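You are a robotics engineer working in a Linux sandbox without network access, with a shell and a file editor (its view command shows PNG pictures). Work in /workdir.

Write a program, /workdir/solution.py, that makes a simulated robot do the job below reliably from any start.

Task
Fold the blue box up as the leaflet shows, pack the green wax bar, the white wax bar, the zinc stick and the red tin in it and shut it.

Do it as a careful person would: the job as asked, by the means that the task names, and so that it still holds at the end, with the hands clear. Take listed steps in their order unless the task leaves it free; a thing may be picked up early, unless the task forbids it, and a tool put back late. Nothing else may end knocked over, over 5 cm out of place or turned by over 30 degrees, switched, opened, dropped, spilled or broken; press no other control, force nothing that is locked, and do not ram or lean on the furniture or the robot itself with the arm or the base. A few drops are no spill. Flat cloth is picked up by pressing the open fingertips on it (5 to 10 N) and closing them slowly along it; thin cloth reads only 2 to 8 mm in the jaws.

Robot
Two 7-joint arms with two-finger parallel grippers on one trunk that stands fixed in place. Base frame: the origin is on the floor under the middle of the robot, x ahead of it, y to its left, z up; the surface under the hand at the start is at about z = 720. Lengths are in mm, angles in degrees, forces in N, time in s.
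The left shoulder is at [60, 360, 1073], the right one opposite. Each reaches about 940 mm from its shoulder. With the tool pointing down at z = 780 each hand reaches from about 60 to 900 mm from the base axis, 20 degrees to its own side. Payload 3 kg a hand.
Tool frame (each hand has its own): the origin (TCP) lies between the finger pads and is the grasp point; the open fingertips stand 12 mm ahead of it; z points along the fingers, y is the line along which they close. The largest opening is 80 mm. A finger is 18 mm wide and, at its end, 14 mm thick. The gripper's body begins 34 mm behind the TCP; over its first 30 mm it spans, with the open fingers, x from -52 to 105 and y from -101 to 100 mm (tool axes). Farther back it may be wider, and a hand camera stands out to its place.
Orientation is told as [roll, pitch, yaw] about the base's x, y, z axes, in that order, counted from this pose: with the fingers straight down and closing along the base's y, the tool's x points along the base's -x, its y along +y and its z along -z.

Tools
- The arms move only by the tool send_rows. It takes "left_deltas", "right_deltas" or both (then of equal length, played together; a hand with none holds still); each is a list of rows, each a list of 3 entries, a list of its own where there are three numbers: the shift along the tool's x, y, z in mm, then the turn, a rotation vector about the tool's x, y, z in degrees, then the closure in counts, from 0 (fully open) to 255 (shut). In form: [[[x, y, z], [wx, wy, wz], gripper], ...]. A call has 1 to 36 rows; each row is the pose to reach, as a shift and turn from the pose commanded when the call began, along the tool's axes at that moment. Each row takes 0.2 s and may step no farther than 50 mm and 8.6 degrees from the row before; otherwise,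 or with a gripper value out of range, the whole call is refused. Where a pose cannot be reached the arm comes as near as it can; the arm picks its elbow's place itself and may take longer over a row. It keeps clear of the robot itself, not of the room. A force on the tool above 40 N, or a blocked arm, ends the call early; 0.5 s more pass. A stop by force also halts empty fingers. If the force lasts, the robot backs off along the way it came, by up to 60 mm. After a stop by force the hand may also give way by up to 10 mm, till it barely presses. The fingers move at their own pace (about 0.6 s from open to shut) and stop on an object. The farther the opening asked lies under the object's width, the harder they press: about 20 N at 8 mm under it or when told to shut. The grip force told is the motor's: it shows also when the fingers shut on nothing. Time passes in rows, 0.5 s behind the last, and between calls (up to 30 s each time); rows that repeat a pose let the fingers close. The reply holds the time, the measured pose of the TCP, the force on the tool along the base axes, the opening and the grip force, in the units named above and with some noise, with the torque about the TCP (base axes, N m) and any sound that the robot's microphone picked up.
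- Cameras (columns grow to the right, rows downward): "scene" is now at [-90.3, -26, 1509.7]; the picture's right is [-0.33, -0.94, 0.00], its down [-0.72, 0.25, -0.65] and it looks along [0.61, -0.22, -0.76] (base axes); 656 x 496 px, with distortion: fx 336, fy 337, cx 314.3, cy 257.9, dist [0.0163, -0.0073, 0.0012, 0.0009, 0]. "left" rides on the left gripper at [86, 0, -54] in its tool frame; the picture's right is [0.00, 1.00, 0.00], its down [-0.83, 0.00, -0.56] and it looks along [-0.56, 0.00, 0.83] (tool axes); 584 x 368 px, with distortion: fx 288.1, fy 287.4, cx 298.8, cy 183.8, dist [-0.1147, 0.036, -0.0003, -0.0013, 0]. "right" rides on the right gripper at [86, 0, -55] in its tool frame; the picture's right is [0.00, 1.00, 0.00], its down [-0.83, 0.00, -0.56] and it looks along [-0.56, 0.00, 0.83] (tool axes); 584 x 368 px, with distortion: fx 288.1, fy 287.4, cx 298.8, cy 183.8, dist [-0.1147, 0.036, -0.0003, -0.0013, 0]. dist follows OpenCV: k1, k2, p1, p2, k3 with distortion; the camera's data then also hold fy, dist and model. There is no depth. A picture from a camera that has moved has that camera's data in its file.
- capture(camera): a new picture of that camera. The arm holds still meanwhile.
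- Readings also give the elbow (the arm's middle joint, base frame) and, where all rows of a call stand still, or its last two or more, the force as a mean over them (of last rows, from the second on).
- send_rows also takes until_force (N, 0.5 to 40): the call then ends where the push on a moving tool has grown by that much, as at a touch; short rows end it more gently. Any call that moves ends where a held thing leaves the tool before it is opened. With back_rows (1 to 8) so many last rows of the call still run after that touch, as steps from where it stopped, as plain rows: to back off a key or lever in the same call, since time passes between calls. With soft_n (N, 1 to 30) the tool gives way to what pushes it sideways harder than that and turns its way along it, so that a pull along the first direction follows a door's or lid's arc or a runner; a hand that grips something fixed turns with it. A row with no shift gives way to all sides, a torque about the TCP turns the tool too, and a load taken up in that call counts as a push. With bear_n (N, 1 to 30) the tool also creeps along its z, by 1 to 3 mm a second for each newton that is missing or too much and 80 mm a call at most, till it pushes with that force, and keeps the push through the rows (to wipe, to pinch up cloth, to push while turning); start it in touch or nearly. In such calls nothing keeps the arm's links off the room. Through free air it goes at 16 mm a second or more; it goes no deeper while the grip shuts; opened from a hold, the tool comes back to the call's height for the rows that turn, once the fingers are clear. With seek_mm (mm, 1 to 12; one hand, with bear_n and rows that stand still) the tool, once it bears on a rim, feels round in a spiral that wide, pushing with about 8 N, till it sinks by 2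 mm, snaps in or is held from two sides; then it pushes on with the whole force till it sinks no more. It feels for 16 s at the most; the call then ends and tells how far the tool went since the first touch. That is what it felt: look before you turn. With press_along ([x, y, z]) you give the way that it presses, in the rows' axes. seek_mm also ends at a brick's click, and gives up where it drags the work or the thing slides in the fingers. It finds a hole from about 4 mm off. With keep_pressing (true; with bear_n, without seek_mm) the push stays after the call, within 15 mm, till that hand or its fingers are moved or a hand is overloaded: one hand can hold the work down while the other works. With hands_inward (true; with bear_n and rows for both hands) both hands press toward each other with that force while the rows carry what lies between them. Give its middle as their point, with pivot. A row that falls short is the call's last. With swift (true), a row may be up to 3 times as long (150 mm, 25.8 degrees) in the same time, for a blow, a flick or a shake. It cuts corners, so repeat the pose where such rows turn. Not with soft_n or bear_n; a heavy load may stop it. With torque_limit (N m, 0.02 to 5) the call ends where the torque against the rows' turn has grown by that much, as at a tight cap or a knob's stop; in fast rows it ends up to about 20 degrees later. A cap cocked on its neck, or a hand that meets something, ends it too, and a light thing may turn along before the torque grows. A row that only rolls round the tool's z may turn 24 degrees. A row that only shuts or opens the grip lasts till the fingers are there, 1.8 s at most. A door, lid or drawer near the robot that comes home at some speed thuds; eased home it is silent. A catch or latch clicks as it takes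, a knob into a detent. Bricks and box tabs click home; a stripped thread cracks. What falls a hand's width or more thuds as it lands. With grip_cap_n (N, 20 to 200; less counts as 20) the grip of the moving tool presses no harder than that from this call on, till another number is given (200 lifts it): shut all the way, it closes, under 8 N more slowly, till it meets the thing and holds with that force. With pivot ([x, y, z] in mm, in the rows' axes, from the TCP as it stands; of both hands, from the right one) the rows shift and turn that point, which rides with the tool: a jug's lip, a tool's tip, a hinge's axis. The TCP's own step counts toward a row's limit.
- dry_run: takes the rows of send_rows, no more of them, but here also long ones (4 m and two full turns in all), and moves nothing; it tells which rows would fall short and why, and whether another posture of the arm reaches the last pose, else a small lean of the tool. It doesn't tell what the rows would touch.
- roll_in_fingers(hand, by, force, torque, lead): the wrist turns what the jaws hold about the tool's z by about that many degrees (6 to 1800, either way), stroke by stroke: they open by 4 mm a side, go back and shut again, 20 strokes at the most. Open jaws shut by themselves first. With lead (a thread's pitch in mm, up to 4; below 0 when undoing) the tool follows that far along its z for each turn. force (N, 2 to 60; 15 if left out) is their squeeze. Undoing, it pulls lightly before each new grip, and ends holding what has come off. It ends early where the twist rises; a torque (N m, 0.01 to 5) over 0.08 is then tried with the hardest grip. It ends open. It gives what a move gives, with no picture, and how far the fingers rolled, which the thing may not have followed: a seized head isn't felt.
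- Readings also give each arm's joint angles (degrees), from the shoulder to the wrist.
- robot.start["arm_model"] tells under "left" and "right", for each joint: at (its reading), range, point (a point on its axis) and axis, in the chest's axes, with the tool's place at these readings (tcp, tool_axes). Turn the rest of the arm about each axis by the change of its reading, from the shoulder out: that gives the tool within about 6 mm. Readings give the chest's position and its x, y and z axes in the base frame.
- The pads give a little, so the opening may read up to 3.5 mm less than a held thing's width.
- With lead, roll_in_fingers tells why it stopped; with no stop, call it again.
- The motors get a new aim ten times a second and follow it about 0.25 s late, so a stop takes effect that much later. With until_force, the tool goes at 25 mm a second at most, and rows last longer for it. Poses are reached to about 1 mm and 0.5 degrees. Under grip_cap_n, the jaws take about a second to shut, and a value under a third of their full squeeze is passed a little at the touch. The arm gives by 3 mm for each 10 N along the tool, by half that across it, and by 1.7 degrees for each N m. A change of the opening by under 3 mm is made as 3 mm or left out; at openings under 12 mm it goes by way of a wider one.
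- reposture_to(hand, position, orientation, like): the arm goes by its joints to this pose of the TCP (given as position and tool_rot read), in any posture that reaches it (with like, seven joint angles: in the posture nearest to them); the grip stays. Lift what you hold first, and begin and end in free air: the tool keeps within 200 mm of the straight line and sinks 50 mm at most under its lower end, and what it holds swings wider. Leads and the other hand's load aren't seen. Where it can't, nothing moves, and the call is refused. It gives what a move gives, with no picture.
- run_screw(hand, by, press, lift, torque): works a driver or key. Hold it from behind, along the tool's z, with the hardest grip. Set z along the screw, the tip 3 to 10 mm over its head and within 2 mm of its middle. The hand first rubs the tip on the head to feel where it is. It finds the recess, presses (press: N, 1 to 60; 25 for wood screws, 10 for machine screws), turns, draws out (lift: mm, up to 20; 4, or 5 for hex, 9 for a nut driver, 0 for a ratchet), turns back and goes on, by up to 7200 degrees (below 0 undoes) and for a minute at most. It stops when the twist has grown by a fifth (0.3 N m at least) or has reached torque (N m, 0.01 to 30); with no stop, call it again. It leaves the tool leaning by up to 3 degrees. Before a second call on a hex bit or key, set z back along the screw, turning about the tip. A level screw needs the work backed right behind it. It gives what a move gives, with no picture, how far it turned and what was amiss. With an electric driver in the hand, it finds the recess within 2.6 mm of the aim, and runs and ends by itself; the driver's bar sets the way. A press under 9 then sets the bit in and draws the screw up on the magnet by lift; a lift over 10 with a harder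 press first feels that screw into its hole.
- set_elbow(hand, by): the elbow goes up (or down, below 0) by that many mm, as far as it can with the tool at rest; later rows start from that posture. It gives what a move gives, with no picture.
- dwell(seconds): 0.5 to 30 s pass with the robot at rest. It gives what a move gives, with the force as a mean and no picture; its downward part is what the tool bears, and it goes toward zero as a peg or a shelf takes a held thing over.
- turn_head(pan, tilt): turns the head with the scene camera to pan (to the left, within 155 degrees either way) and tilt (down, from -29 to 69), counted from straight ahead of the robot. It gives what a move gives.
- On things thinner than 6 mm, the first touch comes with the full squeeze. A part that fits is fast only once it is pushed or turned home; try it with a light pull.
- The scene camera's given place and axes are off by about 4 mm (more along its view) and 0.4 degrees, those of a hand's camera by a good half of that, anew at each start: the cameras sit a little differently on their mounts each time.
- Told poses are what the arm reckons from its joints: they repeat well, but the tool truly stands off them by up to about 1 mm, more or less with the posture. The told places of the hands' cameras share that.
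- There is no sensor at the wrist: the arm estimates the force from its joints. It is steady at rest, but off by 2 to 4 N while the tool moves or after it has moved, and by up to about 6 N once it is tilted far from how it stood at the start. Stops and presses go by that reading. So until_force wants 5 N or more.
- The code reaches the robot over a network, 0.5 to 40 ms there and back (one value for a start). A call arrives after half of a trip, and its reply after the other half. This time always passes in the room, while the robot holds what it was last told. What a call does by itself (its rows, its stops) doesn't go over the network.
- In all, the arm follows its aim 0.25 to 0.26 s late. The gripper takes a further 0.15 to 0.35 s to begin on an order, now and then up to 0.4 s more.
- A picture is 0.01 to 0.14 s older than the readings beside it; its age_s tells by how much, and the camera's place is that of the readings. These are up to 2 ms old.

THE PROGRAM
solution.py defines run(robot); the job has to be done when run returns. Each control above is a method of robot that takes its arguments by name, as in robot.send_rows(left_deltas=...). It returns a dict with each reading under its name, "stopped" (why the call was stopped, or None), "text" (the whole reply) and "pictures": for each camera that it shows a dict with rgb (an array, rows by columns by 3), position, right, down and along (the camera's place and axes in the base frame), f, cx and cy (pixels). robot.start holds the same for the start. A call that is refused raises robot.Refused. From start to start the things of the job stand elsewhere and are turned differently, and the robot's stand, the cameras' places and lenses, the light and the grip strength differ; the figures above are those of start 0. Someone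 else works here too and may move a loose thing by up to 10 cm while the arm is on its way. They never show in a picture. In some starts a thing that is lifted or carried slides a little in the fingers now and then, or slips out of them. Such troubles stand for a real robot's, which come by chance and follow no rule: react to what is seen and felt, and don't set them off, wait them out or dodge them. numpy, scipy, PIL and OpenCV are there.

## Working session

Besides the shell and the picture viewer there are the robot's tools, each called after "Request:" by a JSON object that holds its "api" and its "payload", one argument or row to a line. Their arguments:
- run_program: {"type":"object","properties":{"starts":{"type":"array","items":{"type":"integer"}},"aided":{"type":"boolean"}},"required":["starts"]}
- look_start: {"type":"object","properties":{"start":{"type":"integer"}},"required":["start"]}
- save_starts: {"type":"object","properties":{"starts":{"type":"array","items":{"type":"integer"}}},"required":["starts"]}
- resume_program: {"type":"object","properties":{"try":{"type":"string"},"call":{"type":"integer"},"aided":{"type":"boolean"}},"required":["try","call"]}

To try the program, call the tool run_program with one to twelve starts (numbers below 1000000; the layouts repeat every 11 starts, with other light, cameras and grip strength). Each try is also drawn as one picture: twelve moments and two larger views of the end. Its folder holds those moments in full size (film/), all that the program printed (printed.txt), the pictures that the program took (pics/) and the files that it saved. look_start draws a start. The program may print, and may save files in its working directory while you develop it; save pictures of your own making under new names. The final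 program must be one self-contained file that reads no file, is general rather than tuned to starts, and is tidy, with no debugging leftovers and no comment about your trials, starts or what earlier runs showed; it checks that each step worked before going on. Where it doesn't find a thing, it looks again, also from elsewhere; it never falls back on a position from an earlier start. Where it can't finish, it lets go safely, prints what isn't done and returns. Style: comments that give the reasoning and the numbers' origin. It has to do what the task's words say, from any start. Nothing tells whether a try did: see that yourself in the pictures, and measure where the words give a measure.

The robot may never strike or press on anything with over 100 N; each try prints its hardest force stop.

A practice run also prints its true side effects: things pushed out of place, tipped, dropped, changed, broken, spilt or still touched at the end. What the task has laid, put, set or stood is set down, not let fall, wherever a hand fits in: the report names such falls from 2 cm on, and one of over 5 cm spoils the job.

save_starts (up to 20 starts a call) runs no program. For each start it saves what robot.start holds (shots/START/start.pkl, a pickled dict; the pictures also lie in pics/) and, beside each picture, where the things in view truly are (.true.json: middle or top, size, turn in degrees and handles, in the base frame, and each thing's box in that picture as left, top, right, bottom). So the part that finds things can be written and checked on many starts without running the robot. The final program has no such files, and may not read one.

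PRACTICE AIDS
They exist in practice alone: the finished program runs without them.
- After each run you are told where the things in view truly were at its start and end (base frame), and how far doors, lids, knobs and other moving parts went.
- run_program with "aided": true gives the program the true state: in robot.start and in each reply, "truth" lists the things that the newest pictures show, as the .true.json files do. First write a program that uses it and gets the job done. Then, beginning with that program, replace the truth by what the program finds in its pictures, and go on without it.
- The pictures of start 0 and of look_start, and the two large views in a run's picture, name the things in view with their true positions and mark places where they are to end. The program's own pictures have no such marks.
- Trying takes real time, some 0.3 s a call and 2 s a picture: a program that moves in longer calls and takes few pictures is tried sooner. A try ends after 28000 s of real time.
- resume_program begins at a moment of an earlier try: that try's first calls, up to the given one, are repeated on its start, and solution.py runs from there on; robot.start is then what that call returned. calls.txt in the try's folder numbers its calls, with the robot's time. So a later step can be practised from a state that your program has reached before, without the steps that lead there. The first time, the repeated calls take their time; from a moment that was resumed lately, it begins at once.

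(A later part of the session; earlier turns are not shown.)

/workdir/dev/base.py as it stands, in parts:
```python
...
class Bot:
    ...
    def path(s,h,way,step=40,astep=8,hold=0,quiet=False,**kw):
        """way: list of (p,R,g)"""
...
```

```bash
cd /workdir && cat dev/two.py dev/roll.py /tmp/run.py; cat dev/last.sh dev/mk.sh
```

```text
def other(h): return 'left' if h=='right' else 'right'
def hold(b,h,p,cam,N=24,w=0,lean=0):
    t=np.radians(lean); R=frame(-Z*np.cos(t)-cam*np.sin(t),x=cam); p=p-R@[9*(lean>0),0,12]
    b.fly(h,p+70*Z,R,cnt(w),z=815); b.move(h,p+8*Z,hold=2,quiet=True); F0=np.array(b.last[h+'_contact_force'])
    b.move(h,p-2*Z,step=3,hold=2,quiet=True); press(b,h,N,F0)
def press(b,h,N,F0,n=3):
    for i in range(n):
        e=np.array([0,0,N])-(np.array(b.last[h+'_contact_force'])-F0)
        if i and abs(e[2])<2.5 and np.linalg.norm(e[:2])<3.5: break
        b.move(h,b.p[h]-e*np.array([.3,.3,.42]),step=4,hold=2,quiet=True)
    log('hold',h,np.round(np.array(b.last[h+'_contact_force'])-F0,1)); b.angles()
def unhold(b,h,away):
    p=np.array(b.last[h+'_position']); b.move(h,p+4*Z,step=4,quiet=True); b.path(h,[(p+70*Z,),(p+110*Z+away,)],quiet=True)
def ear2(b,h,sx,sy,final=158,lean=11,r=35,tip=10,tilt=10):
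    c,ex,ey=boxframe(b); A=-sx*ex; B=-sy*ey; O=c+sx*91.5*ex+sy*66.5*ey+1.5*Z
    def at(e,gap=0):
        t=np.radians(np.interp(e,[70,130],[tilt,0])); l=np.radians(np.interp(e,[0,30,90,140],[18,10,10,17])); m=A*np.cos(l)+Z*np.sin(l)
        R=frame(A*np.sin(t)-Z*np.cos(t),x=-A)
        pts=np.array([R@[sa*9,0,12-z]+hw*B for sa in(-1,1) for hw,z in((14,0),(14,15),(21,38-tip))])+(tip+12-1.5)*Z
        e=np.radians(e); d=-np.cos(e)*B+np.sin(e)*m; n=-np.sin(e)*B-np.cos(e)*m
        w=np.exp(-(pts@n)/2); k=w@pts/w.sum()
        q=O+np.linalg.solve([d,n,Z],[r-k@d,1.5+gap-np.min(pts@n),0]); q[2]=720+tip+12; return q,R
    b.fly(h,*at(0,9),255,z=815)
    for E in (np.arange(0,46,15),np.arange(60,91,10),np.linspace(100,final,6)):
        b.path(h,[at(e) for e in E],step=8,hold=1,quiet=True)
    b.path(h,[at(e) for e in np.arange(final-15,60,-15)],step=10,hold=1,quiet=True)
    b.move(h,b.p[h]+50*Z,quiet=True); b.angles()
def best(b,h,p,y):
    return min((frame(-Z,y=k*y) for k in(1,-1)),key=lambda R:b.heading(h,p,R)[1])
def carry(b,name,to,toy=None,h='right',floor=720,tips=12,room=12):
    t=b.truth()[name]; p=np.array([*t['centre'][:2],720+tips+12]); w=t['size'][1]
    R=best(b,h,p,rot(Z,t['yaw'])[:,1]); b.fly(h,p,R,cnt(min(80,w+24)))
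    b.path(h,[(p,R,cnt(w-10))],hold=4,grip_cap_n=20,quiet=True); w=b.last[h+'_gripper_width']
    q=np.array([*to,floor+tips+12]); R=R if toy is None else best(b,h,q,toy)
    b.fly(h,q+8*Z,R); b.move(h,q,step=3,hold=1,quiet=True); b.path(h,[(q,R,cnt(w+room))],hold=3,quiet=True); b.move(h,q+80*Z,quiet=True)
    log(name,w,b.truth().get(name,{}).get('centre'))
def tow(b,sx,stations,h='right',lean=12):
    c,ex,ey=boxframe(b); y0=b.truth()['blue box']['yaw']; l=np.radians(lean); z=-Z*np.cos(l)-sx*ex*np.sin(l)
    p=c+sx*91.5*ex+1.5*Z-34*z; Rs=[frame(z,x=k*ey) for k in(1,-1)]
    at=lambda R,x,y,yaw:(np.array([x,y,720])+rot(Z,yaw-y0)@(p-c),rot(Z,yaw-y0)@R)
    R=min(Rs,key=lambda R:max(b.heading(h,*at(R,*s))[1] for s in [(*c[:2],y0)]+stations))
    b.fly(h,p-25*z,R,cnt(26)); b.move(h,p,step=10,quiet=True); b.path(h,[(p,R,255)],hold=4,grip_cap_n=20); b.angles()
    way=[]; s0=np.array([*c[:2],y0])
    for s in stations:
        way+=[at(R,*(s0+(np.array(s)-s0)*i/12)) for i in range(1,13)]; s0=np.array(s)
    b.path(h,way,step=15,astep=5,hold=2); b.angles()
    b.path(h,[(b.p[h],None,cnt(26))],hold=3,quiet=True); b.move(h,b.p[h]-60*b.R[h][:,2],quiet=True); b.angles()
def cup(c,ex,ey,x,cam):
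    def pose(u,v,t,w,g=None):
        t=np.radians(t); y=ey*np.cos(t)+Z*np.sin(t); z=ey*np.sin(t)-Z*np.cos(t)
        return c+x*ex+(u-69)*ey+(v+1.5)*Z-12*z+w/2*y,frame(z,x=cam),cnt(w if g is None else g)
    return pose
def roll(b,h,sx):
    c,ex,ey=boxframe(b); o=other(h)
    hold(b,o,c+45*ey+3*Z,ey,N=24,w=50,lean=16)
    c,ex,ey=boxframe(b); P=cup(c,ex,ey,0,sx*ex)
    b.fly(h,*P(-108,4,16,0),z=815)
    for K in ([(-93,5,16,0),(-87,11,18,0)],[(-77,20,22,0),(-65,27,26,0)],[(-52,34,30,0),(-39,41,33,0)],[(-23,46,37,0)],[(-23,46,37,0,26),(-43,30,37,26)],[(-25,31,40,26)],[(-10,31,34,26)],[(-2.5,29,22,26)],[(-2,27,10,26),(-2,24,0,26)]):
        b.path(h,[P(*k) for k in K],step=6,astep=4,hold=1,quiet=True); log(K[-1],b.last[h+'_contact_force']); b.angles()
    for k in ((-2,19,0,22),(-2,14,0,18),(-2,10,0,14)):
        b.path(h,[P(*k)],step=3,hold=1,grip_cap_n=40); b.angles()
    unhold(b,o,100*ey)
    b.path(h,[P(-2,10,0,10,0)],hold=4); b.angles(); log(b.last[h+'_gripper_force'])
    b.path(h,[P(-2,10,0,10,26)],hold=3); b.angles()
    b.move(h,b.p[h]+90*Z); b.angles()
def run(robot):
  try:
    b=Bot(robot); b.cap('scene'); c,ex,ey=boxframe(b)
    b.fly('left',c-115*ey+110*Z,frame(-Z,x=ex))
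    if not crease(b,'inner wall',c-110.5*ey,-ey,42,33,-1,122,h='left',names=['front wall','wall top','inner wall'],first=49,then=[]): return
    b.move('left',c-170*ey+110*Z)
    b.cap('scene'); roll(b,'left',1)
    b.cap('scene'); b.angles()
  except Halt: pass
#!/bin/bash
d=$(ls -d /workdir/runs/*/ | tail -1); cat $d/log.txt | cut -c1-${1:-240}
#!/bin/bash
cd /workdir; cat dev/base.py dev/prim.py dev/two.py dev/roll.py dev/lid.py /tmp/run.py > solution.py; python3 -m py_compile solution.py
```

Request:
{"api": "resume_program", "payload": {
  "try": "031_start7",
  "call": 117,
  "aided": true
}}

```text
start 7: the program ran to its end; ended at 340 s after 47 calls; force stops 4, the hardest at 49 N; side effects: none; picture: runs/032_start7/film.png
truly, at the start (base frame, mm): blue box middle [628.0, -283.0, 721.0], turned -91.0 degrees; green wax bar middle [508.0, -56.0, 732.0], turned -62.0 degrees; blue box inside top [629.0, -283.0, 723.0], turned -91.0 degrees; white wax bar middle [599.0, 6.0, 732.0], turned 4.0 degrees; zinc stick middle [561.0, -484.0, 733.0], turned 80.0 degrees; red tin middle [762.0, -463.0, 731.0], turned 30.0 degrees; blue box left side middle [630.0, -172.0, 721.0], turned to 0.0 degrees (shut 90.0, open 0.0); blue box left front ear middle [540.0, -171.0, 721.0], turned to 0.0 degrees (shut 90.0, open 0.0); blue box left back ear middle [718.0, -174.0, 721.0], turned to 0.0 degrees (shut 90.0, open 0.0); blue box right front ear middle [536.0, -393.0, 721.0], turned to 0.0 degrees (shut 90.0, open 0.0); blue box inner wall middle [494.0, -281.0, 721.0], turned to 0.0 degrees (shut 90.0, open 0.0); blue box left lid wing middle [804.0, -185.0, 721.0], turned to 0.0 degrees (shut 90.0, open 0.0); blue box wall top middle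 [516.0, -281.0, 721.0], turned to -0.0 degrees (shut 90.0, open 0.0); blue box front wall middle [539.0, -282.0, 721.0], turned to -0.0 degrees (shut 90.0, open 0.0); blue box right side middle [626.0, -394.0, 721.0], turned to 0.0 degrees (shut 90.0, open 0.0); blue box back wall middle [716.0, -285.0, 721.0], turned to -0.0 degrees (shut 90.0, open 0.0)
truly, at the end (base frame, mm): blue box middle [551.0, -206.0, 722.0], turned -166.0 degrees; green wax bar middle [790.0, -640.0, 732.0], turned -62.0 degrees; blue box inside top [552.0, -208.0, 723.0], turned -166.0 degrees; white wax bar middle [689.0, -740.0, 732.0], turned 4.0 degrees; zinc stick middle [600.0, -691.0, 733.0], turned 80.0 degrees; blue box inner wall middle [523.0, -90.0, 741.0], turned to 69.8 degrees (shut 90.0, open 0.0); blue box right front ear middle [460.0, -156.0, 749.0], turned to 79.2 degrees (shut 90.0, open 0.0); blue box front wall middle [530.0, -120.0, 722.0], turned to 0.9 degrees (shut 90.0, open 0.0); blue box left front ear middle [609.0, -120.0, 748.0], turned to 79.2 degrees (shut 90.0, open 0.0); blue box wall top middle [525.0, -98.0, 722.0], turned to 4.1 degrees (shut 90.0, open 0.0); blue box lid middle [592.0, -374.0, 722.0], turned to 0.0 degrees (shut 90.0, open 0.0); blue box back wall middle [572.0, -293.0, 722.0], turned to -0.0 degrees (shut 90.0, open 0.0); blue box lid flap middle [610.0, -451.0, 722.0], turned to 0.0 degrees (shut 90.0, open 0.0); blue box right side middle [455.0, -230.0, 740.0], turned to 67.4 degrees (shut 90.0, open 0.0); blue box left lid wing middle [691.0, -352.0, 722.0], turned to 0.1 degrees (shut 90.0, open 0.0); blue box left side middle [647.0, -183.0, 740.0], turned to 68.4 degrees (shut 90.0, open 0.0)
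truly, parts that move: blue box left side turns from 90 (shut) to 0 (open) degrees: 0 at the start, 0 to 88.5 on the way, 68.4 at the end; blue box left front ear turns from 90 (shut) to 0 (open) degrees: 0 at the start, -1.1 to 154.9 on the way, 79.2 at the end; blue box left back ear turns from 90 (shut) to 0 (open) degrees: 0 at the start, -1.1 to 0 on the way, -1.1 at the end; blue box right front ear turns from 90 (shut) to 0 (open) degrees: 0 at the start, -1.2 to 154.8 on the way, 79.2 at the end; blue box inner wall turns from 90 (shut) to 0 (open) degrees: 0 at the start, -0.1 to 131.6 on the way, 69.8 at the end; blue box left lid wing turns from 90 (shut) to 0 (open) degrees: 0 at the start, 0 to 0.1 on the way, 0.1 at the end; blue box wall top turns from 90 (shut) to 0 (open) degrees: -0 at the start, -0 to 17.5 on the way, 4.1 at the end; blue box front wall turns from 90 (shut) to 0 (open) degrees: -0 at the start, -0.1 to 10.4 on the way, 0.9 at the end
```

```bash
cd /workdir && dev/last.sh 330
```

```text
fly left [517. -85. 850.] 1.2s [ 23.  35.  22. 107. -19.  42.  70.] [ 0.4  0.1 -0.3] 
inner wall D 33
s1      t280 in (-44.1 2.0) out (39.5 9.9) tilt 5.4 w 70.0/63.1 gf 20 F 11 -3 28 [0.0, 6.6, 6.6] D29.9 [546.0, -200.0] -166.0 
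s1      t283 in (-43.9 1.9) out (37.3 18.2) tilt 11.4 w 68.8/63.1 gf 18 F 2 2 24 [0.0, 12.7, 12.6] D29.9 [546.0, -200.0] -166.0 
s1      t285 in (-43.9 1.9) out (32.7 25.8) tilt 17.3 w 66.2/63.1 gf 10 F 6 1 26 [0.0, 15.7, 22.3] D29.9 [546.0, -200.0] -166.0 
s1      t287 in (-43.9 1.3) out (29.2 30.8) tilt 22.0 w 64.8/63.1 gf 4 F 4 -0 25 [1.4, 17.5, 27.6] D29.9 [546.0, -200.0] -166.0 
   rest [0.7, 2.8, 8.8]
t291.7 left [503.9 -32.  830. ] err [-0.5  0.3  0.4] 0.3 F [-0.5, -0.6, 0.0] w 73.0 
fly right [ 555. -238.  815.] 2.0s [-32.  28.  40. 134.  -6.  26. -94.] [ 0.  -0.8  0.2] 
hold right [-0.1  0.9 21.8]
   box 546 -200 721 y-166 t0 |S 68 67 |FE 79 ? |F 1 3 9 |BE -1 -1 |B 0 |L 0 |W ? ? |fl ?
fly left [502. -25. 815.] 2.0s [ -0.  36.  36. 126. -34.  15.  74.] [-0.9 -0.3  0.5] 
(-87, 11, 18, 0) [-2.4, 10.5, 3.9]
   box 546 -201 721 y-166 t0 |S 68 67 |FE 79 79 |F -0 8 16 |BE -1 -1 |B 0 |L ? |W ? ? |fl ?
(-65, 27, 26, 0) [-0.5, 6.0, 7.2]
   box 546 -202 721 y-166 t0 |S 68 67 |FE 79 79 |F -0 15 56 |BE -1 -1 |B 0 |L ? |W ? ? |fl ?
(-39, 41, 33, 0) [0.4, 2.6, 2.4]
   box 546 -202 721 y-166 t0 |S 68 67 |FE 79 79 |F 10 15 82 |BE -1 -1 |B 0 |L ? |W ? ? |fl ?
(-23, 46, 37, 0) [-0.2, 3.2, 0.5]
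   box 546 -202 721 y-166 t0 |S 68 67 |FE 79 79 |F 10 15 92 |BE -1 -1 |B 0 |L ? |W ? ? |fl ?
(-43, 30, 37, 26) [-1.8, 2.1, 19.1]
   box 546 -202 721 y-166 t0 |S 68 67 |FE 79 79 |F -0 2 82 |BE -1 -1 |B 0 |L ? |W ? ? |fl ?
(-25, 31, 40, 26) [1.2, 0.0, 9.2]
   box 546 -202 721 y-166 t0 |S 68 67 |FE 79 79 |F -0 8 113 |BE -1 -1 |B 0 |L ? |W ? ? |fl ?
(-10, 31, 34, 26) [0.2, 2.5, 1.9]
   box 546 -202 721 y-166 t0 |S 68 67 |FE 79 79 |F 5 13 126 |BE -1 -1 |B 0 |L ? |W ? ? |fl ?
(-2.5, 29, 22, 26) [0.8, 2.1, 1.5]
   box 546 -202 721 y-166 t0 |S 68 67 |FE 79 79 |F 4 12 132 |BE -1 -1 |B 0 |L ? |W ? ? |fl ?
(-2, 24, 0, 26) [0.1, -1.1, 1.3]
   box 547 -202 721 y-166 t0 |S 68 67 |FE 79 79 |F 1 4 70 |BE -1 -1 |B 0 |L ? |W ? ? |fl ?
t327.1 left [ 531.5 -141.8  752.5] err [ 2.9 -1.8 27. ] 11.8 F [0.9, -1.3, -0.1] w 22.0 stopped in row 7 (left hand): the force on the tool passed its limit at 49 N  (hand on the other arm); the commanded pose is now the measured one
   box 549 -205 721 y-166 t0 |S 68 67 |FE 79 79 |F 1 4 70 |BE -1 -1 |B 0 |L ? |W ? ? |fl ?
t329.5 left [ 531.  -139.8  747.5] err [ 5.4 -2.8 31.4] 10.1 F [0.3, 0.0, 0.5] w 18.0 stopped in row 10 (left hand): the force on the tool passed its limit at 45 N  (hand on the other arm); the commanded pose is now the measured one
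   box 549 -205 721 y-166 t0 |S 68 67 |FE 79 79 |F 1 4 70 |BE -1 -1 |B 0 |L ? |W ? ? |fl ?
t331.7 left [ 530.5 -137.9  743.5] err [ 6.4 -1.6 26.9] 9.1 F [0.2, -0.1, 0.7] w 14.0 stopped in row 9 (left hand): the force on the tool passed its limit at 40 N  (hand on the other arm); the commanded pose is now the measured one
   box 551 -206 721 y-166 t0 |S 68 67 |FE 79 79 |F 1 4 70 |BE -1 -1 |B 0 |L ? |W ? ? |fl ?
t337.4 left [ 530.  -136.   743.5] err [-0.4  1.   0.6] 0.7 F [-0.1, -0.3, 1.0] w 0.0 
   box 551 -206 722 y-166 t0 |S 68 67 |FE 79 79 |F 1 4 70 |BE ? ? |B -0 |L 0 |W ? ? |fl 0
27.2
t339.1 left [ 530.  -136.   743.5] err [-0.4  1.   0.6] 0.7 F [-0.1, -0.2, 1.0] w 26.0 
   box 551 -206 722 y-166 t0 |S 68 67 |FE 79 79 |F 1 4 70 |BE ? ? |B -0 |L 0 |W ? ? |fl 0
t340.2 left [ 530.  -136.   833.5] err [-0.3  0.5  0.2] 0.7 F [0.8, 1.2, 1.0] w 26.0 
   box 551 -206 722 y-166 t0 |S ? 67 |FE 79 79 |F 1 4 70 |BE ? ? |B -0 |L 0 |W 0 ? |fl 0
   box 551 -206 722 y-166 t0 |S ? 67 |FE 79 79 |F 1 4 70 |BE ? ? |B -0 |L 0 |W 0 ? |fl 0
```

View /workdir/runs/032_start7/film.png

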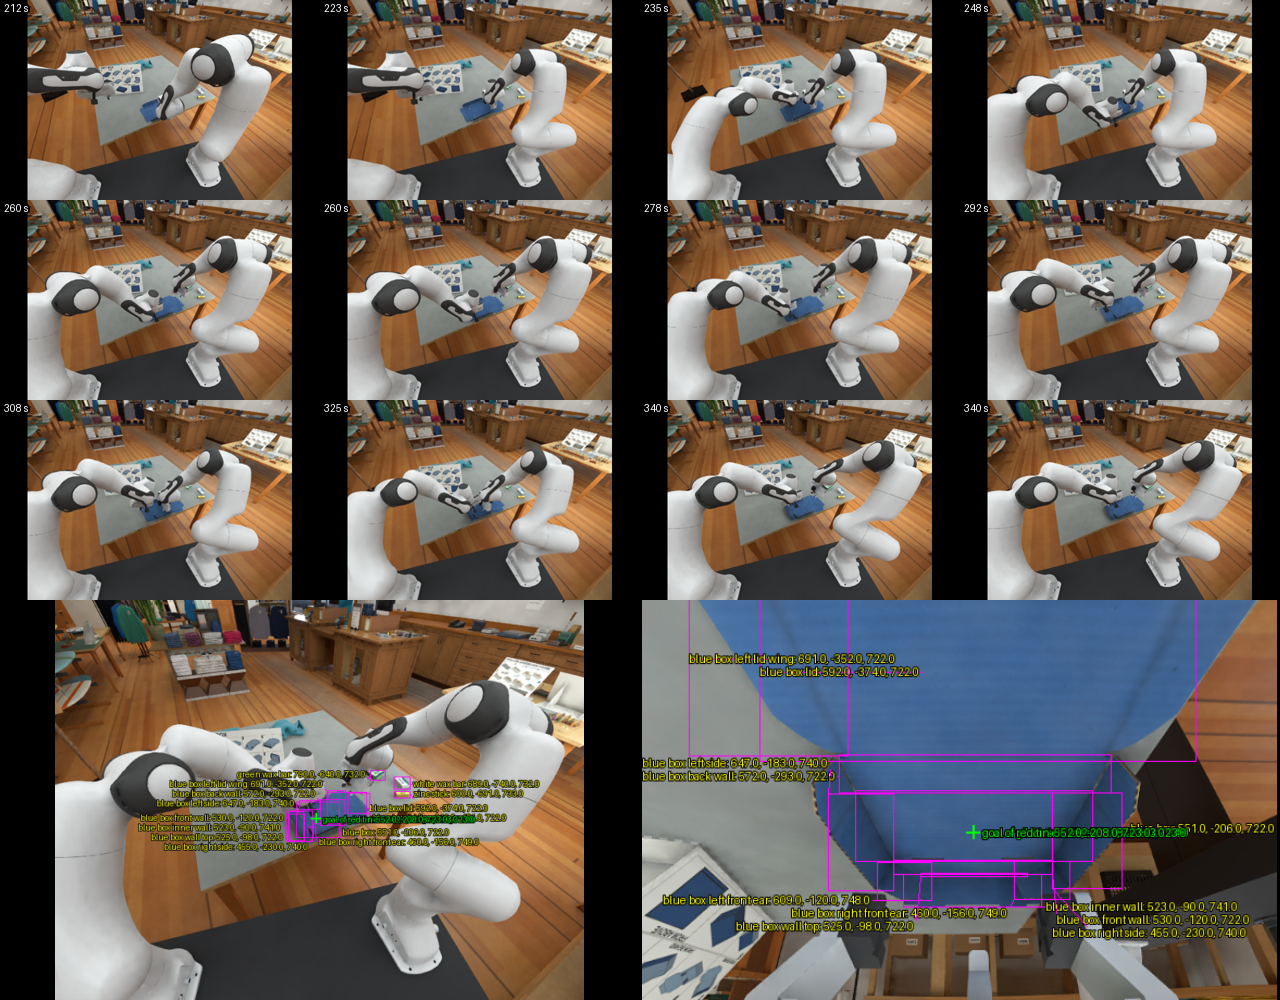

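```bash
which gcc cc clang g++ tcc; python3 -c "import numba" ; nproc; free -g | head -2; cd /workdir
```

```text
2
               total        used        free      shared  buff/cache   available
Mem:               3           0           3           0           0           3which: no gcc in (/usr/local/sbin:/usr/local/bin:/usr/sbin:/usr/bin:/sbin:/bin)
which: no cc in (/usr/local/sbin:/usr/local/bin:/usr/sbin:/usr/bin:/sbin:/bin)
which: no clang in (/usr/local/sbin:/usr/local/bin:/usr/sbin:/usr/bin:/sbin:/bin)
which: no g++ in (/usr/local/sbin:/usr/local/bin:/usr/sbin:/usr/bin:/sbin:/bin)
which: no tcc in (/usr/local/sbin:/usr/local/bin:/usr/sbin:/usr/bin:/sbin:/bin)
Traceback (most recent call last):
  File "<string>", line 1, in <module>
    import numba
ModuleNotFoundError: No module named 'numba'
```

```bash
cd /workdir && cat > dev/chain.py <<'E'
import numpy as np, cv2
# 2D quasi-static chain, batch B. u inward, v up; hinge F at origin. keys: (u,v,t,w) of outer pad tip, t = lean outward
def fingers(k):
    u,v,t,w=k.T; t=np.radians(t); y=np.stack([np.cos(t),np.sin(t)],-1)[:,None]; z=np.stack([np.sin(t),-np.cos(t)],-1)[:,None]
    prof=np.array([[0,-46],[0,0],[14,0],[14,-15],[25,-32],[25,-46]],float); o=np.stack([u,v],-1)[:,None]
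    A=o-prof[None,:,:1]*y+prof[None,:,1:]*z; Bf=o+(w[:,None,None]+prof[None,:,:1])*y+prof[None,:,1:]*z
    P=o+(w[:,None,None]/2+np.array([[-101.],[101]]))*y-46*z
    return np.concatenate([A,Bf,P],1)
SEG=np.array([[0,1],[1,2],[2,3],[3,4],[6,7],[7,8],[8,9],[9,10],[12,13]]); COR=[1,2,7,8]
def run(keys,rest,mx=None,du=0,dv=0,mu=.75,L=(39,7,37),stop=True,ds=.12,out=None):
    du,dv,mu=np.broadcast_arrays(np.atleast_1d(du),dv,mu); B=len(du); k=4.4*57.3; L=np.array(L,float)
    q=np.tile(np.radians(rest),(B,1)); qp=q.copy(); My=np.radians(13.3+np.abs(np.degrees(qp))*.4/.6)
    if mx is not None: My=np.tile(np.radians(np.maximum(13.3,.4*np.array(mx)+8)),(B,1))
    ft=np.zeros((B,3*9+12)); keys=np.array(keys,float); off=np.stack([du,dv,0*du,0*du],1); res=[]; Xo=fingers(keys[0]+off); ar=np.arange(3); kc=3.; dq=0*q; qm=q.copy()
    for a,b in zip(keys[:-1],keys[1:]):
        n=int(max(np.abs(b-a).max()/ds,30)); Fm=np.zeros(B)
        for s in range(1,n+1):
            X=fingers(a+(b-a)*s/n+off); dX=X-Xo; Xo=X
            A=np.cumsum(q,1); D=np.stack([-np.cos(A),np.sin(A)],-1); V=np.concatenate([np.zeros((B,1,2)),np.cumsum(D*L[:,None],1)],1)
            p=np.repeat(V[:,1:],9,1); i0=np.tile(SEG[:,0],3); i1=np.tile(SEG[:,1],3); s0=X[:,i0]; e=X[:,i1]-s0
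            t=((p-s0)*e).sum(-1)/(e*e).sum(-1); ok1=(t>0)&(t<1); t=t[...,None]; c1=s0+t*e; d1=p-c1; m1=dX[:,i0]*(1-t)+dX[:,i1]*t
            l2=np.repeat(ar,4); cc=np.tile(COR,3); c=X[:,cc]; t=np.clip(((c-V[:,l2])*D[:,l2]).sum(-1),0,L[l2])[...,None]; p2=V[:,l2]+t*D[:,l2]
            P=np.concatenate([p,p2],1); d=np.concatenate([d1,p2-c],1); m=np.concatenate([m1,dX[:,cc]],1); link=np.concatenate([np.repeat(ar,9),l2])
            r=np.linalg.norm(d,axis=-1)+1e-9; N=d/r[...,None]; T=np.stack([-N[...,1],N[...,0]],-1)
            fn=np.maximum(0,1.5-r)*kc*3*np.concatenate([ok1,np.ones((B,12))],1); act=fn>0
            rel=P[:,:,None]-V[:,None,:3]; J=np.stack([rel[...,1],-rel[...,0]],-1)*(ar<=link[:,None])[None,:,:,None]
            Jn=(J*N[:,:,None]).sum(-1); Jt=(J*T[:,:,None]).sum(-1)
            ft=np.clip(ft+kc*((m*T).sum(-1)-(Jt*dq[:,None]).sum(-1)),-mu[:,None]*fn,mu[:,None]*fn)
            M=q-qp; ex=np.maximum(0,np.abs(M)-My); qp+=np.sign(M)*ex*.6; My+=ex*.4
            R=(Jn*fn[...,None]+Jt*ft[...,None]).sum(1)-k*(q-qp); K=np.eye(3)*k*2+kc*(3*np.einsum('bc,bci,bcj->bij',1.*(r<1.7),Jn,Jn)+np.einsum('bc,bci,bcj->bij',1.*act,Jt,Jt))
            if stop: R[:,0]-=np.maximum(0,q[:,0]-np.pi/2)*15*57.3; K[:,0,0]+=900*(q[:,0]>1.5)
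            R[:,0]+=np.maximum(0,-q[:,0])*2e4; K[:,0,0]+=2e4*(q[:,0]<.003)
            dq=np.linalg.solve(K,R[...,None])[...,0]; dq/=np.maximum(1,np.abs(dq).max(1,keepdims=True)/.006); q=q+dq; qm=np.maximum(qm,q)
            Fv=(N*fn[...,None]+T*ft[...,None]).sum(1); Fm=np.maximum(Fm,fn.max(1))
        res.append((np.degrees(q),Fv,Fm,V,X))
        if out is None: print(b,'|',' | '.join('%3.0f %3.0f %3.0f f%2.0f'%(*np.degrees(q[i]),Fm[i]) for i in range(min(B,7))),'F',np.round(Fv[0]),'lo %.0f'%(X[0,:,1].min()+1.5))
    print('max',np.round(np.degrees(qm[0])),'rest',np.round(np.degrees(qp[0])))
    return res
def draw(res,name='/tmp/ch.png',i=0):
    T=[]
    for q,F,Fm,V,X in res:
        im=np.full((230,300,3),255,np.uint8); f=lambda P:np.int32(np.round(P*[1.6,-1.6]+[180,215]))
        cv2.line(im,(0,217),(300,217),(0,0,0)); cv2.polylines(im,[f(np.vstack([[[100,0]],V[i]]))],False,(200,60,0),4)
        for a in (X[i,:6],X[i,6:12],X[i,12:]): cv2.polylines(im,[f(a)],True,(0,0,200))
        T.append(im)
    T+=[T[0]*0+255]*(-len(T)%4); cv2.imwrite(name,np.vstack([np.hstack(T[j:j+4]) for j in range(0,len(T),4)]))
E
cat > /tmp/t.py <<'E'
import sys; sys.path.insert(0,'dev'); from chain import *
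K=[(-108,4,16,0),(-93,5,16,0),(-87,11,18,0),(-77,20,22,0),(-65,27,26,0),(-52,34,30,0),(-39,41,33,0),(-23,46,37,0)]
run(K,(0,3,9))
E
time python3 /tmp/t.py
```

```text
[-93.   5.  16.   0.] |  -0   2   8 f 5 F [ 1. -1.] lo 3
[-87.  11.  18.   0.] |  -0   3   9 f 1 F [0. 0.] lo 8
[-77.  20.  22.   0.] |  -0   3   9 f 0 F [0. 0.] lo 16
[-65.  27.  26.   0.] |  -0   3   9 f 0 F [0. 0.] lo 22
[-52.  34.  30.   0.] |   0   3   9 f 0 F [0. 0.] lo 25
[-39.  41.  33.   0.] |   0   3   9 f 0 F [0. 0.] lo 26
[-23.  46.  37.   0.] |   0   3   9 f 0 F [0. 0.] lo 23
max [0. 3. 9.] rest [0. 3. 9.]
real	0m0.839s
user	0m0.522s
sys	0m0.066s
```

```bash
cd /workdir && cat > /tmp/t.py <<'E'
import sys; sys.path.insert(0,'dev'); from chain import *
def P(r,a,t,w): return (round(-r*np.cos(np.radians(a)),1),round(r*np.sin(np.radians(a)),1),t,w)
w=50
K=[(-90,2.2,11,w),(-81.5,2.2,11,w),P(79,5,14,w),P(76,10,20,w),P(73,20,28,w),P(70,35,35,w),P(68,50,37,w),P(68,65,37,w),P(68,80,37,w),P(68,95,37,w),P(68,110,37,w)]
r=run(K,(0,3,9),du=[0,-2.5,2.5,0],dv=0,mu=[.75,.75,.75,.5]); draw(r)
E
time python3 /tmp/t.py
```

```text
[-81.5   2.2  11.   50. ] |  -0   3  10 f 7 |   0   3   9 f 0 |   2   3   9 f13 |  -0   3  10 f 7 F [ 7. -1.] lo 1
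[-78.7   6.9  14.   50. ] |  -0   6  16 f11 |  -0   5  12 f 5 |   0   4  10 f 1 |  -0   7  16 f11 F [12. -3.] lo 5
[-74.8  13.2  20.   50. ] |  -0  12  21 f11 |  -0  10  19 f 8 |   4   6  12 f 2 |   0  13  20 f10 F [ 8. -3.] lo 10
[-68.6  25.   28.   50. ] |   4  18  24 f 7 |   2  18  23 f 7 |  10  12  17 f 3 |  10  14  19 f 4 F [ 4. -0.] lo 20
[-57.3  40.2  35.   50. ] |  18  20  23 f 5 |  16  20  23 f 4 |  20   9  14 f13 |  21  16  21 f 4 F [4. 0.] lo 34
[-43.7  52.1  37.   50. ] |  30  26  25 f 4 |  27  26  25 f 6 |  23  20  23 f 7 |  34  20  22 f 6 F [ 4. -1.] lo 45
[-28.7  61.6  37.   50. ] |  44  27  24 f 4 |  41  28  25 f 4 |  33  30  26 f 5 |  48  22  22 f 4 F [ 3. -1.] lo 54
[-11.8  67.   37.   50. ] |  60  27  24 f 4 |  55  30  25 f 4 |  45  38  28 f 4 |  64  22  21 f 4 F [ 3. -1.] lo 59
[ 5.9 67.7 37.  50. ] |  74  27  23 f 3 |  69  32  25 f 5 |  58  43  31 f 7 |  78  23  22 f 3 F [ 3. -1.] lo 60
[23.3 63.9 37.  50. ] |  90  27  22 f 6 |  83  34  25 f 6 |  57  31  20 f13 |  92  24  21 f 6 F [ 5. -3.] lo 56
max [90. 28. 26.] rest [46.  9.  9.]
real	0m0.650s
user	0m0.675s
sys	0m0.029s
```

```bash
cd /workdir && python3 - <<'E'
s=open('dev/chain.py').read()
s=s.replace("            R[:,0]+=np.maximum(0,-q[:,0])*2e4; K[:,0,0]+=2e4*(q[:,0]<.003)\n",
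"""            for j in (1,2,3):
                Jv=-(V[:,j,None,0]-V[:,:3,0])*(ar<j); R+=20*np.maximum(0,-V[:,j,1:])*Jv; K+=20*(V[:,j,1]<.15)[:,None,None]*Jv[:,:,None]*Jv[:,None]
""")
open('dev/chain.py','w').write(s)
E
cat > /tmp/t.py <<'E'
import sys; sys.path.insert(0,'dev'); from chain import *
def P(r,a,t,w): return (round(-r*np.cos(np.radians(a)),1),round(r*np.sin(np.radians(a)),1),t,w)
w=50
K=[(-90,2.2,11,w),(-80,2.2,11,w),P(79,6,16,w),P(77.5,12,23,w),P(75,22,32,w),P(72,35,40,w),P(70,50,40,w),P(68,65,40,w),P(67,80,40,w),P(66,95,40,w),P(65,110,40,w)]
r=run(K,(0,3,9),du=[0,-2.5,2.5,0,0],dv=0,mu=[.75,.75,.75,.5,1]); draw(r)
E
time python3 /tmp/t.py
```

```text
[-80.    2.2  11.   50. ] |  -0   3  11 f13 |  -0   3   9 f 1 |   0   3   9 f13 |  -0   3  11 f13 |  -0   3  11 f13 F [-11.   3.] lo 1
[-78.6   8.3  16.   50. ] |   7   2   7 f10 |   3   5  10 f 1 |   1   4  10 f 1 |   1   4  10 f10 |   7   2   6 f10 F [-8.  2.] lo 6
[-75.8  16.1  23.   50. ] |   5   6  12 f 7 |   6   7  12 f 1 |   5   7  13 f 2 |   5   7  12 f 2 |  10   4   8 f 8 F [1. 1.] lo 12
[-69.5  28.1  32.   50. ] |  11  11  16 f 5 |  10  12  17 f 2 |  12  12  17 f 4 |  12  11  15 f 5 |  11  11  16 f 5 F [4. 1.] lo 22
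[-59.   41.3  40.   50. ] |  14  11  16 f13 |  18  17  21 f 5 |  16  11  16 f13 |  15  10  15 f13 |  14  11  16 f13 F [2. 1.] lo 29
[-45.   53.6  40.   50. ] |  18  23  25 f 5 |  29  23  24 f 5 |  21  23  24 f 6 |  23  18  22 f 5 |  19  23  25 f 5 F [ 4. -1.] lo 41
[-28.7  61.6  40.   50. ] |  24  37  31 f 4 |  39  30  26 f 4 |  28  37  29 f 5 |  27  34  28 f 4 |  24  37  30 f 4 F [ 4. -2.] lo 49
[-11.6  66.   40.   50. ] |  34  44  36 f 4 |  52  34  27 f 4 |  39  43  34 f 4 |  37  42  33 f 4 |  34  44  36 f 4 F [ 3. -2.] lo 54
[ 5.8 65.7 40.  50. ] |  45  48  36 f13 |  65  38  28 f 6 |  48  46  33 f13 |  49  50  35 f13 |  45  48  36 f13 F [0. 0.] lo 54
[22.2 61.1 40.  50. ] |  46  29  19 f 2 |  77  47  29 f 9 |  42  27  17 f 2 |  40  27  17 f13 |  47  30  20 f 2 F [0. 0.] lo 49
max [50. 51. 37.] rest [22. 23. 14.]
real	0m0.793s
user	0m0.749s
sys	0m0.039s
```

View /tmp/ch.png

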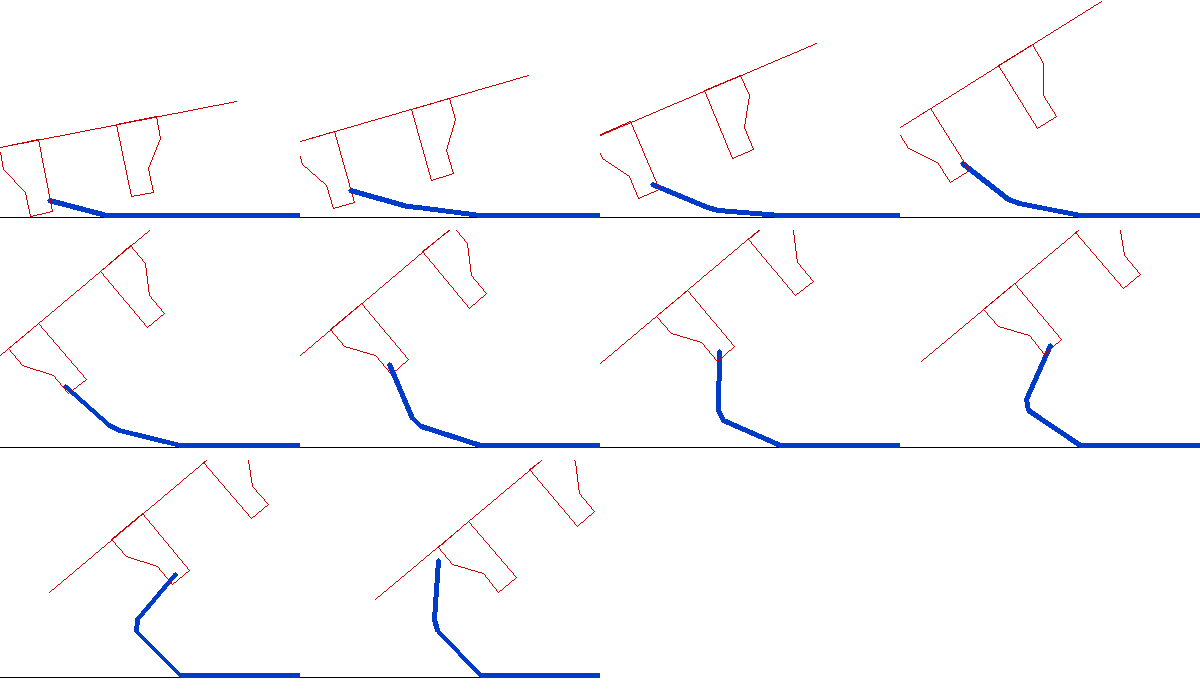

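```bash
cd /workdir && python3 - <<'E'
s=open('dev/chain.py').read()
s=s.replace("kc=3.; dq=0*q;","kc=15.; dq=np.zeros((B,5)); hd=np.zeros((B,2));")
s=s.replace("dX=X-Xo; Xo=X\n","dX=X-Xo; Xo=X; X=X+hd[:,None]\n")
s=s.replace("Jn=(J*N[:,:,None]).sum(-1); Jt=(J*T[:,:,None]).sum(-1)","Jn=np.concatenate([(J*N[:,:,None]).sum(-1),-N],2); Jt=np.concatenate([(J*T[:,:,None]).sum(-1),-T],2)")
s=s.replace(".sum(1)-k*(q-qp); K=np.eye(3)*k*2+",".sum(1)-np.concatenate([k*(q-qp),hd*3],1); K=np.diag([k*2,k*2,k*2,3.5,3.5])+")
s=s.replace("Jv=-(V[:,j,None,0]-V[:,:3,0])*(ar<j);","Jv=np.pad(-(V[:,j,None,0]-V[:,:3,0])*(ar<j),((0,0),(0,2)));")
s=s.replace("np.abs(dq).max(1,keepdims=True)/.006); q=q+dq;","np.abs(dq[:,:3]).max(1,keepdims=True)/.004); q=q+dq[:,:3]; hd=hd+dq[:,3:];")
s=s.replace("Fm=np.maximum(Fm,fn.max(1))","Fm=np.maximum(Fm,3*np.linalg.norm(hd,axis=1))").replace("np.round(Fv[0])","np.round(-3*hd[0])").replace("ds=.12","ds=.08")
open('dev/chain.py','w').write(s)
E
time python3 /tmp/t.py
```

```text
[-80.    2.2  11.   50. ] |  -0   3  10 f 7 |  -0   3   9 f 0 |  -0   2  12 f13 |  -0   3  10 f 7 |  -0   3  10 f 7 F [ 7. -1.] lo 1
[-78.6   8.3  16.   50. ] |  -0   7  14 f 7 |   3   5  10 f 0 |  -0   7  17 f13 |  -0   7  14 f 7 |  -0   7  14 f 7 F [ 5. -1.] lo 6
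[-75.8  16.1  23.   50. ] |   2  11  17 f 5 |   6   7  12 f 0 |  -0  14  21 f11 |   2  11  17 f 5 |   2  11  17 f 5 F [ 3. -1.] lo 12
[-69.5  28.1  32.   50. ] |   8  15  20 f 3 |  10  12  17 f 1 |   5  19  24 f 6 |   8  15  20 f 3 |   8  15  20 f 3 F [ 3. -1.] lo 22
[-59.   41.3  40.   50. ] |  16  21  23 f 3 |  17  18  22 f 2 |  14  26  26 f 4 |  16  21  23 f 3 |  16  21  23 f 3 F [ 3. -1.] lo 30
[-45.   53.6  40.   50. ] |  26  28  28 f 3 |  28  23  24 f 3 |  27  30  27 f 3 |  26  28  28 f 3 |  26  28  28 f 3 F [-0.  0.] lo 41
[-28.7  61.6  40.   50. ] |  40  31  27 f 3 |  39  29  26 f 3 |  40  33  28 f 3 |  40  31  27 f 3 |  40  31  27 f 3 F [ 2. -1.] lo 50
[-11.6  66.   40.   50. ] |  53  34  27 f 3 |  52  33  27 f 3 |  55  34  27 f 3 |  53  34  27 f 3 |  53  34  27 f 3 F [ 2. -2.] lo 54
[ 5.8 65.7 40.  50. ] |  67  36  26 f 4 |  65  37  27 f 4 |  70  35  26 f 4 |  67  36  26 f 4 |  67  36  26 f 4 F [ 3. -3.] lo 54
[22.2 61.1 40.  50. ] |  82  41  26 f 8 |  78  42  25 f 8 |  85  39  27 f 8 |  82  41  26 f 8 |  82  41  26 f 8 F [ 3. -5.] lo 51
max [82. 41. 28.] rest [41. 17.  9.]
real	0m1.373s
user	0m1.358s
sys	0m0.031s
```

```bash
cd /workdir && cat > /tmp/t.py <<'E'
import sys; sys.path.insert(0,'dev'); from chain import *
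def C(u,v,t,w=0,e=14): return (round(u-(w+e)*np.cos(np.radians(t)),1),round(v-(w+e)*np.sin(np.radians(t)),1),t,w)
def P(r,a,t,w=0): return C(-r*np.cos(np.radians(a)),r*np.sin(np.radians(a)),t,w)
K=[C(-90,1.5,4),C(-80.5,1.5,4),P(79.5,6,11),P(78,12,19),P(75,22,28),P(72,35,35),P(70,50,37),P(68,65,37),P(67,80,37),P(66,95,37),P(66,108,37),P(66,116,37),P(66,116,37,28),
 C(20,44,27,28,0),(-3,29,14,28),(-2,24,5,27),(-2,18,0,24),(-2,13,0,19),(-2,10,0,14),(-2,10,0,10)]
r=run(K,(0,3,9),du=[0,-2.5,2.5,0,0],dv=0,mu=[.75,.75,.75,.5,1]); draw(r[8:])
E
time python3 /tmp/t.py
```

```text
[-94.5   0.5   4.    0. ] |  -0   3  11 f 7 |  -0   3   9 f 1 |  -0   2  12 f14 |  -0   3  11 f 7 |  -0   3  11 f 7 F [ 7. -1.] lo 1
[-92.8   5.6  11.    0. ] |  -0   8  14 f 7 |   3   5  10 f 1 |  -0   8  17 f14 |  -0   8  14 f 7 |  -0   8  14 f 7 F [ 4. -1.] lo 5
[-89.5  11.7  19.    0. ] |   4  10  16 f 4 |   6   7  12 f 1 |  -0  14  21 f10 |   4  10  16 f 4 |   4  10  16 f 4 F [ 3. -1.] lo 9
[-81.9  21.5  28.    0. ] |   9  14  20 f 3 |  11  12  17 f 2 |   6  18  24 f 5 |   9  14  20 f 3 |   9  14  20 f 3 F [ 3. -1.] lo 16
[-70.4  33.3  35.    0. ] |  16  23  23 f 3 |  16  18  24 f 2 |  15  25  25 f 4 |  16  23  23 f 3 |  16  23  23 f 3 F [ 0. -0.] lo 15
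[-56.2  45.2  37.    0. ] |  29  25  25 f 3 |  28  23  24 f 3 |  26  30  29 f 3 |  29  25  25 f 3 |  29  25  25 f 3 F [ 3. -1.] lo 23
[-39.9  53.2  37.    0. ] |  41  30  26 f 3 |  39  30  26 f 3 |  41  32  28 f 3 |  41  30  26 f 3 |  41  30  26 f 3 F [ 2. -1.] lo 31
[-22.8  57.6  37.    0. ] |  54  35  26 f 3 |  51  35  26 f 3 |  56  34  26 f 3 |  54  34  26 f 3 |  54  35  26 f 3 F [ 2. -1.] lo 35
[-5.4 57.3 37.   0. ] |  68  36  26 f 3 |  64  37  28 f 3 |  71  35  26 f 3 |  68  36  26 f 3 |  68  36  26 f 3 F [ 2. -2.] lo 35
[ 9.2 54.3 37.   0. ] |  81  36  26 f 4 |  76  39  27 f 4 |  84  34  24 f 4 |  81  36  26 f 4 |  81  36  26 f 4 F [ 3. -3.] lo 33
[17.8 50.9 37.   0. ] |  92  36  16 f12 |  87  40  17 f13 |  95  34  14 f11 |  91  36  16 f12 |  92  36  16 f12 F [  3. -11.] lo 32
[-4.6 34.  37.  28. ] |  55  86  13 f32 |  46  99  11 f26 |  66  73  11 f34 |  90  38  25 f14 |  49 101  14 f30 F [ 15. -28.] lo 29
[-4.9 31.3 27.  28. ] |  51  94  11 f32 |  41  97  16 f26 |  63  86   9 f34 |  89  54  31 f 6 |  46  98  10 f29 F [ 15. -26.] lo 35
[-3. 29. 14. 28.] |  52 103  14 f30 |  43 101  21 f24 |  63  98   9 f34 |  94  67  36 f 8 |  48 103  16 f28 F [ 13. -25.] lo 35
[-2. 24.  5. 27.] |  50 114  14 f33 |  41 112  20 f27 |  62 108   9 f42 |  95  83  39 f12 |  46 114  16 f31 F [ 17. -29.] lo 34
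[-2. 18.  0. 24.] |  44 126  13 f41 |  34 124  20 f31 |  56 118  12 f54 |  95 100  31 f23 |  40 127  15 f37 F [ 24. -33.] lo 31
[-2. 13.  0. 19.] |  35 135  13 f49 |  22 129  28 f31 |  48 127  11 f63 |  91 109  27 f31 |  31 136  13 f44 F [ 34. -34.] lo 26
[-2. 10.  0. 14.] |  27 141  15 f49 |  16 131  34 f27 |  40 136   9 f67 |  91 100  37 f25 |  25 141  15 f47 F [ 39. -30.] lo 22
[-2. 10.  0. 10.] |  21 139  23 f49 |  14 128  45 f26 |  32 140  10 f67 |  89  94  46 f10 |  19 137  26 f47 F [ 28. -22.] lo 19
max [ 92. 141.  28.] rest [47. 77.  9.]
real	0m2.148s
user	0m1.950s
sys	0m0.091s
```

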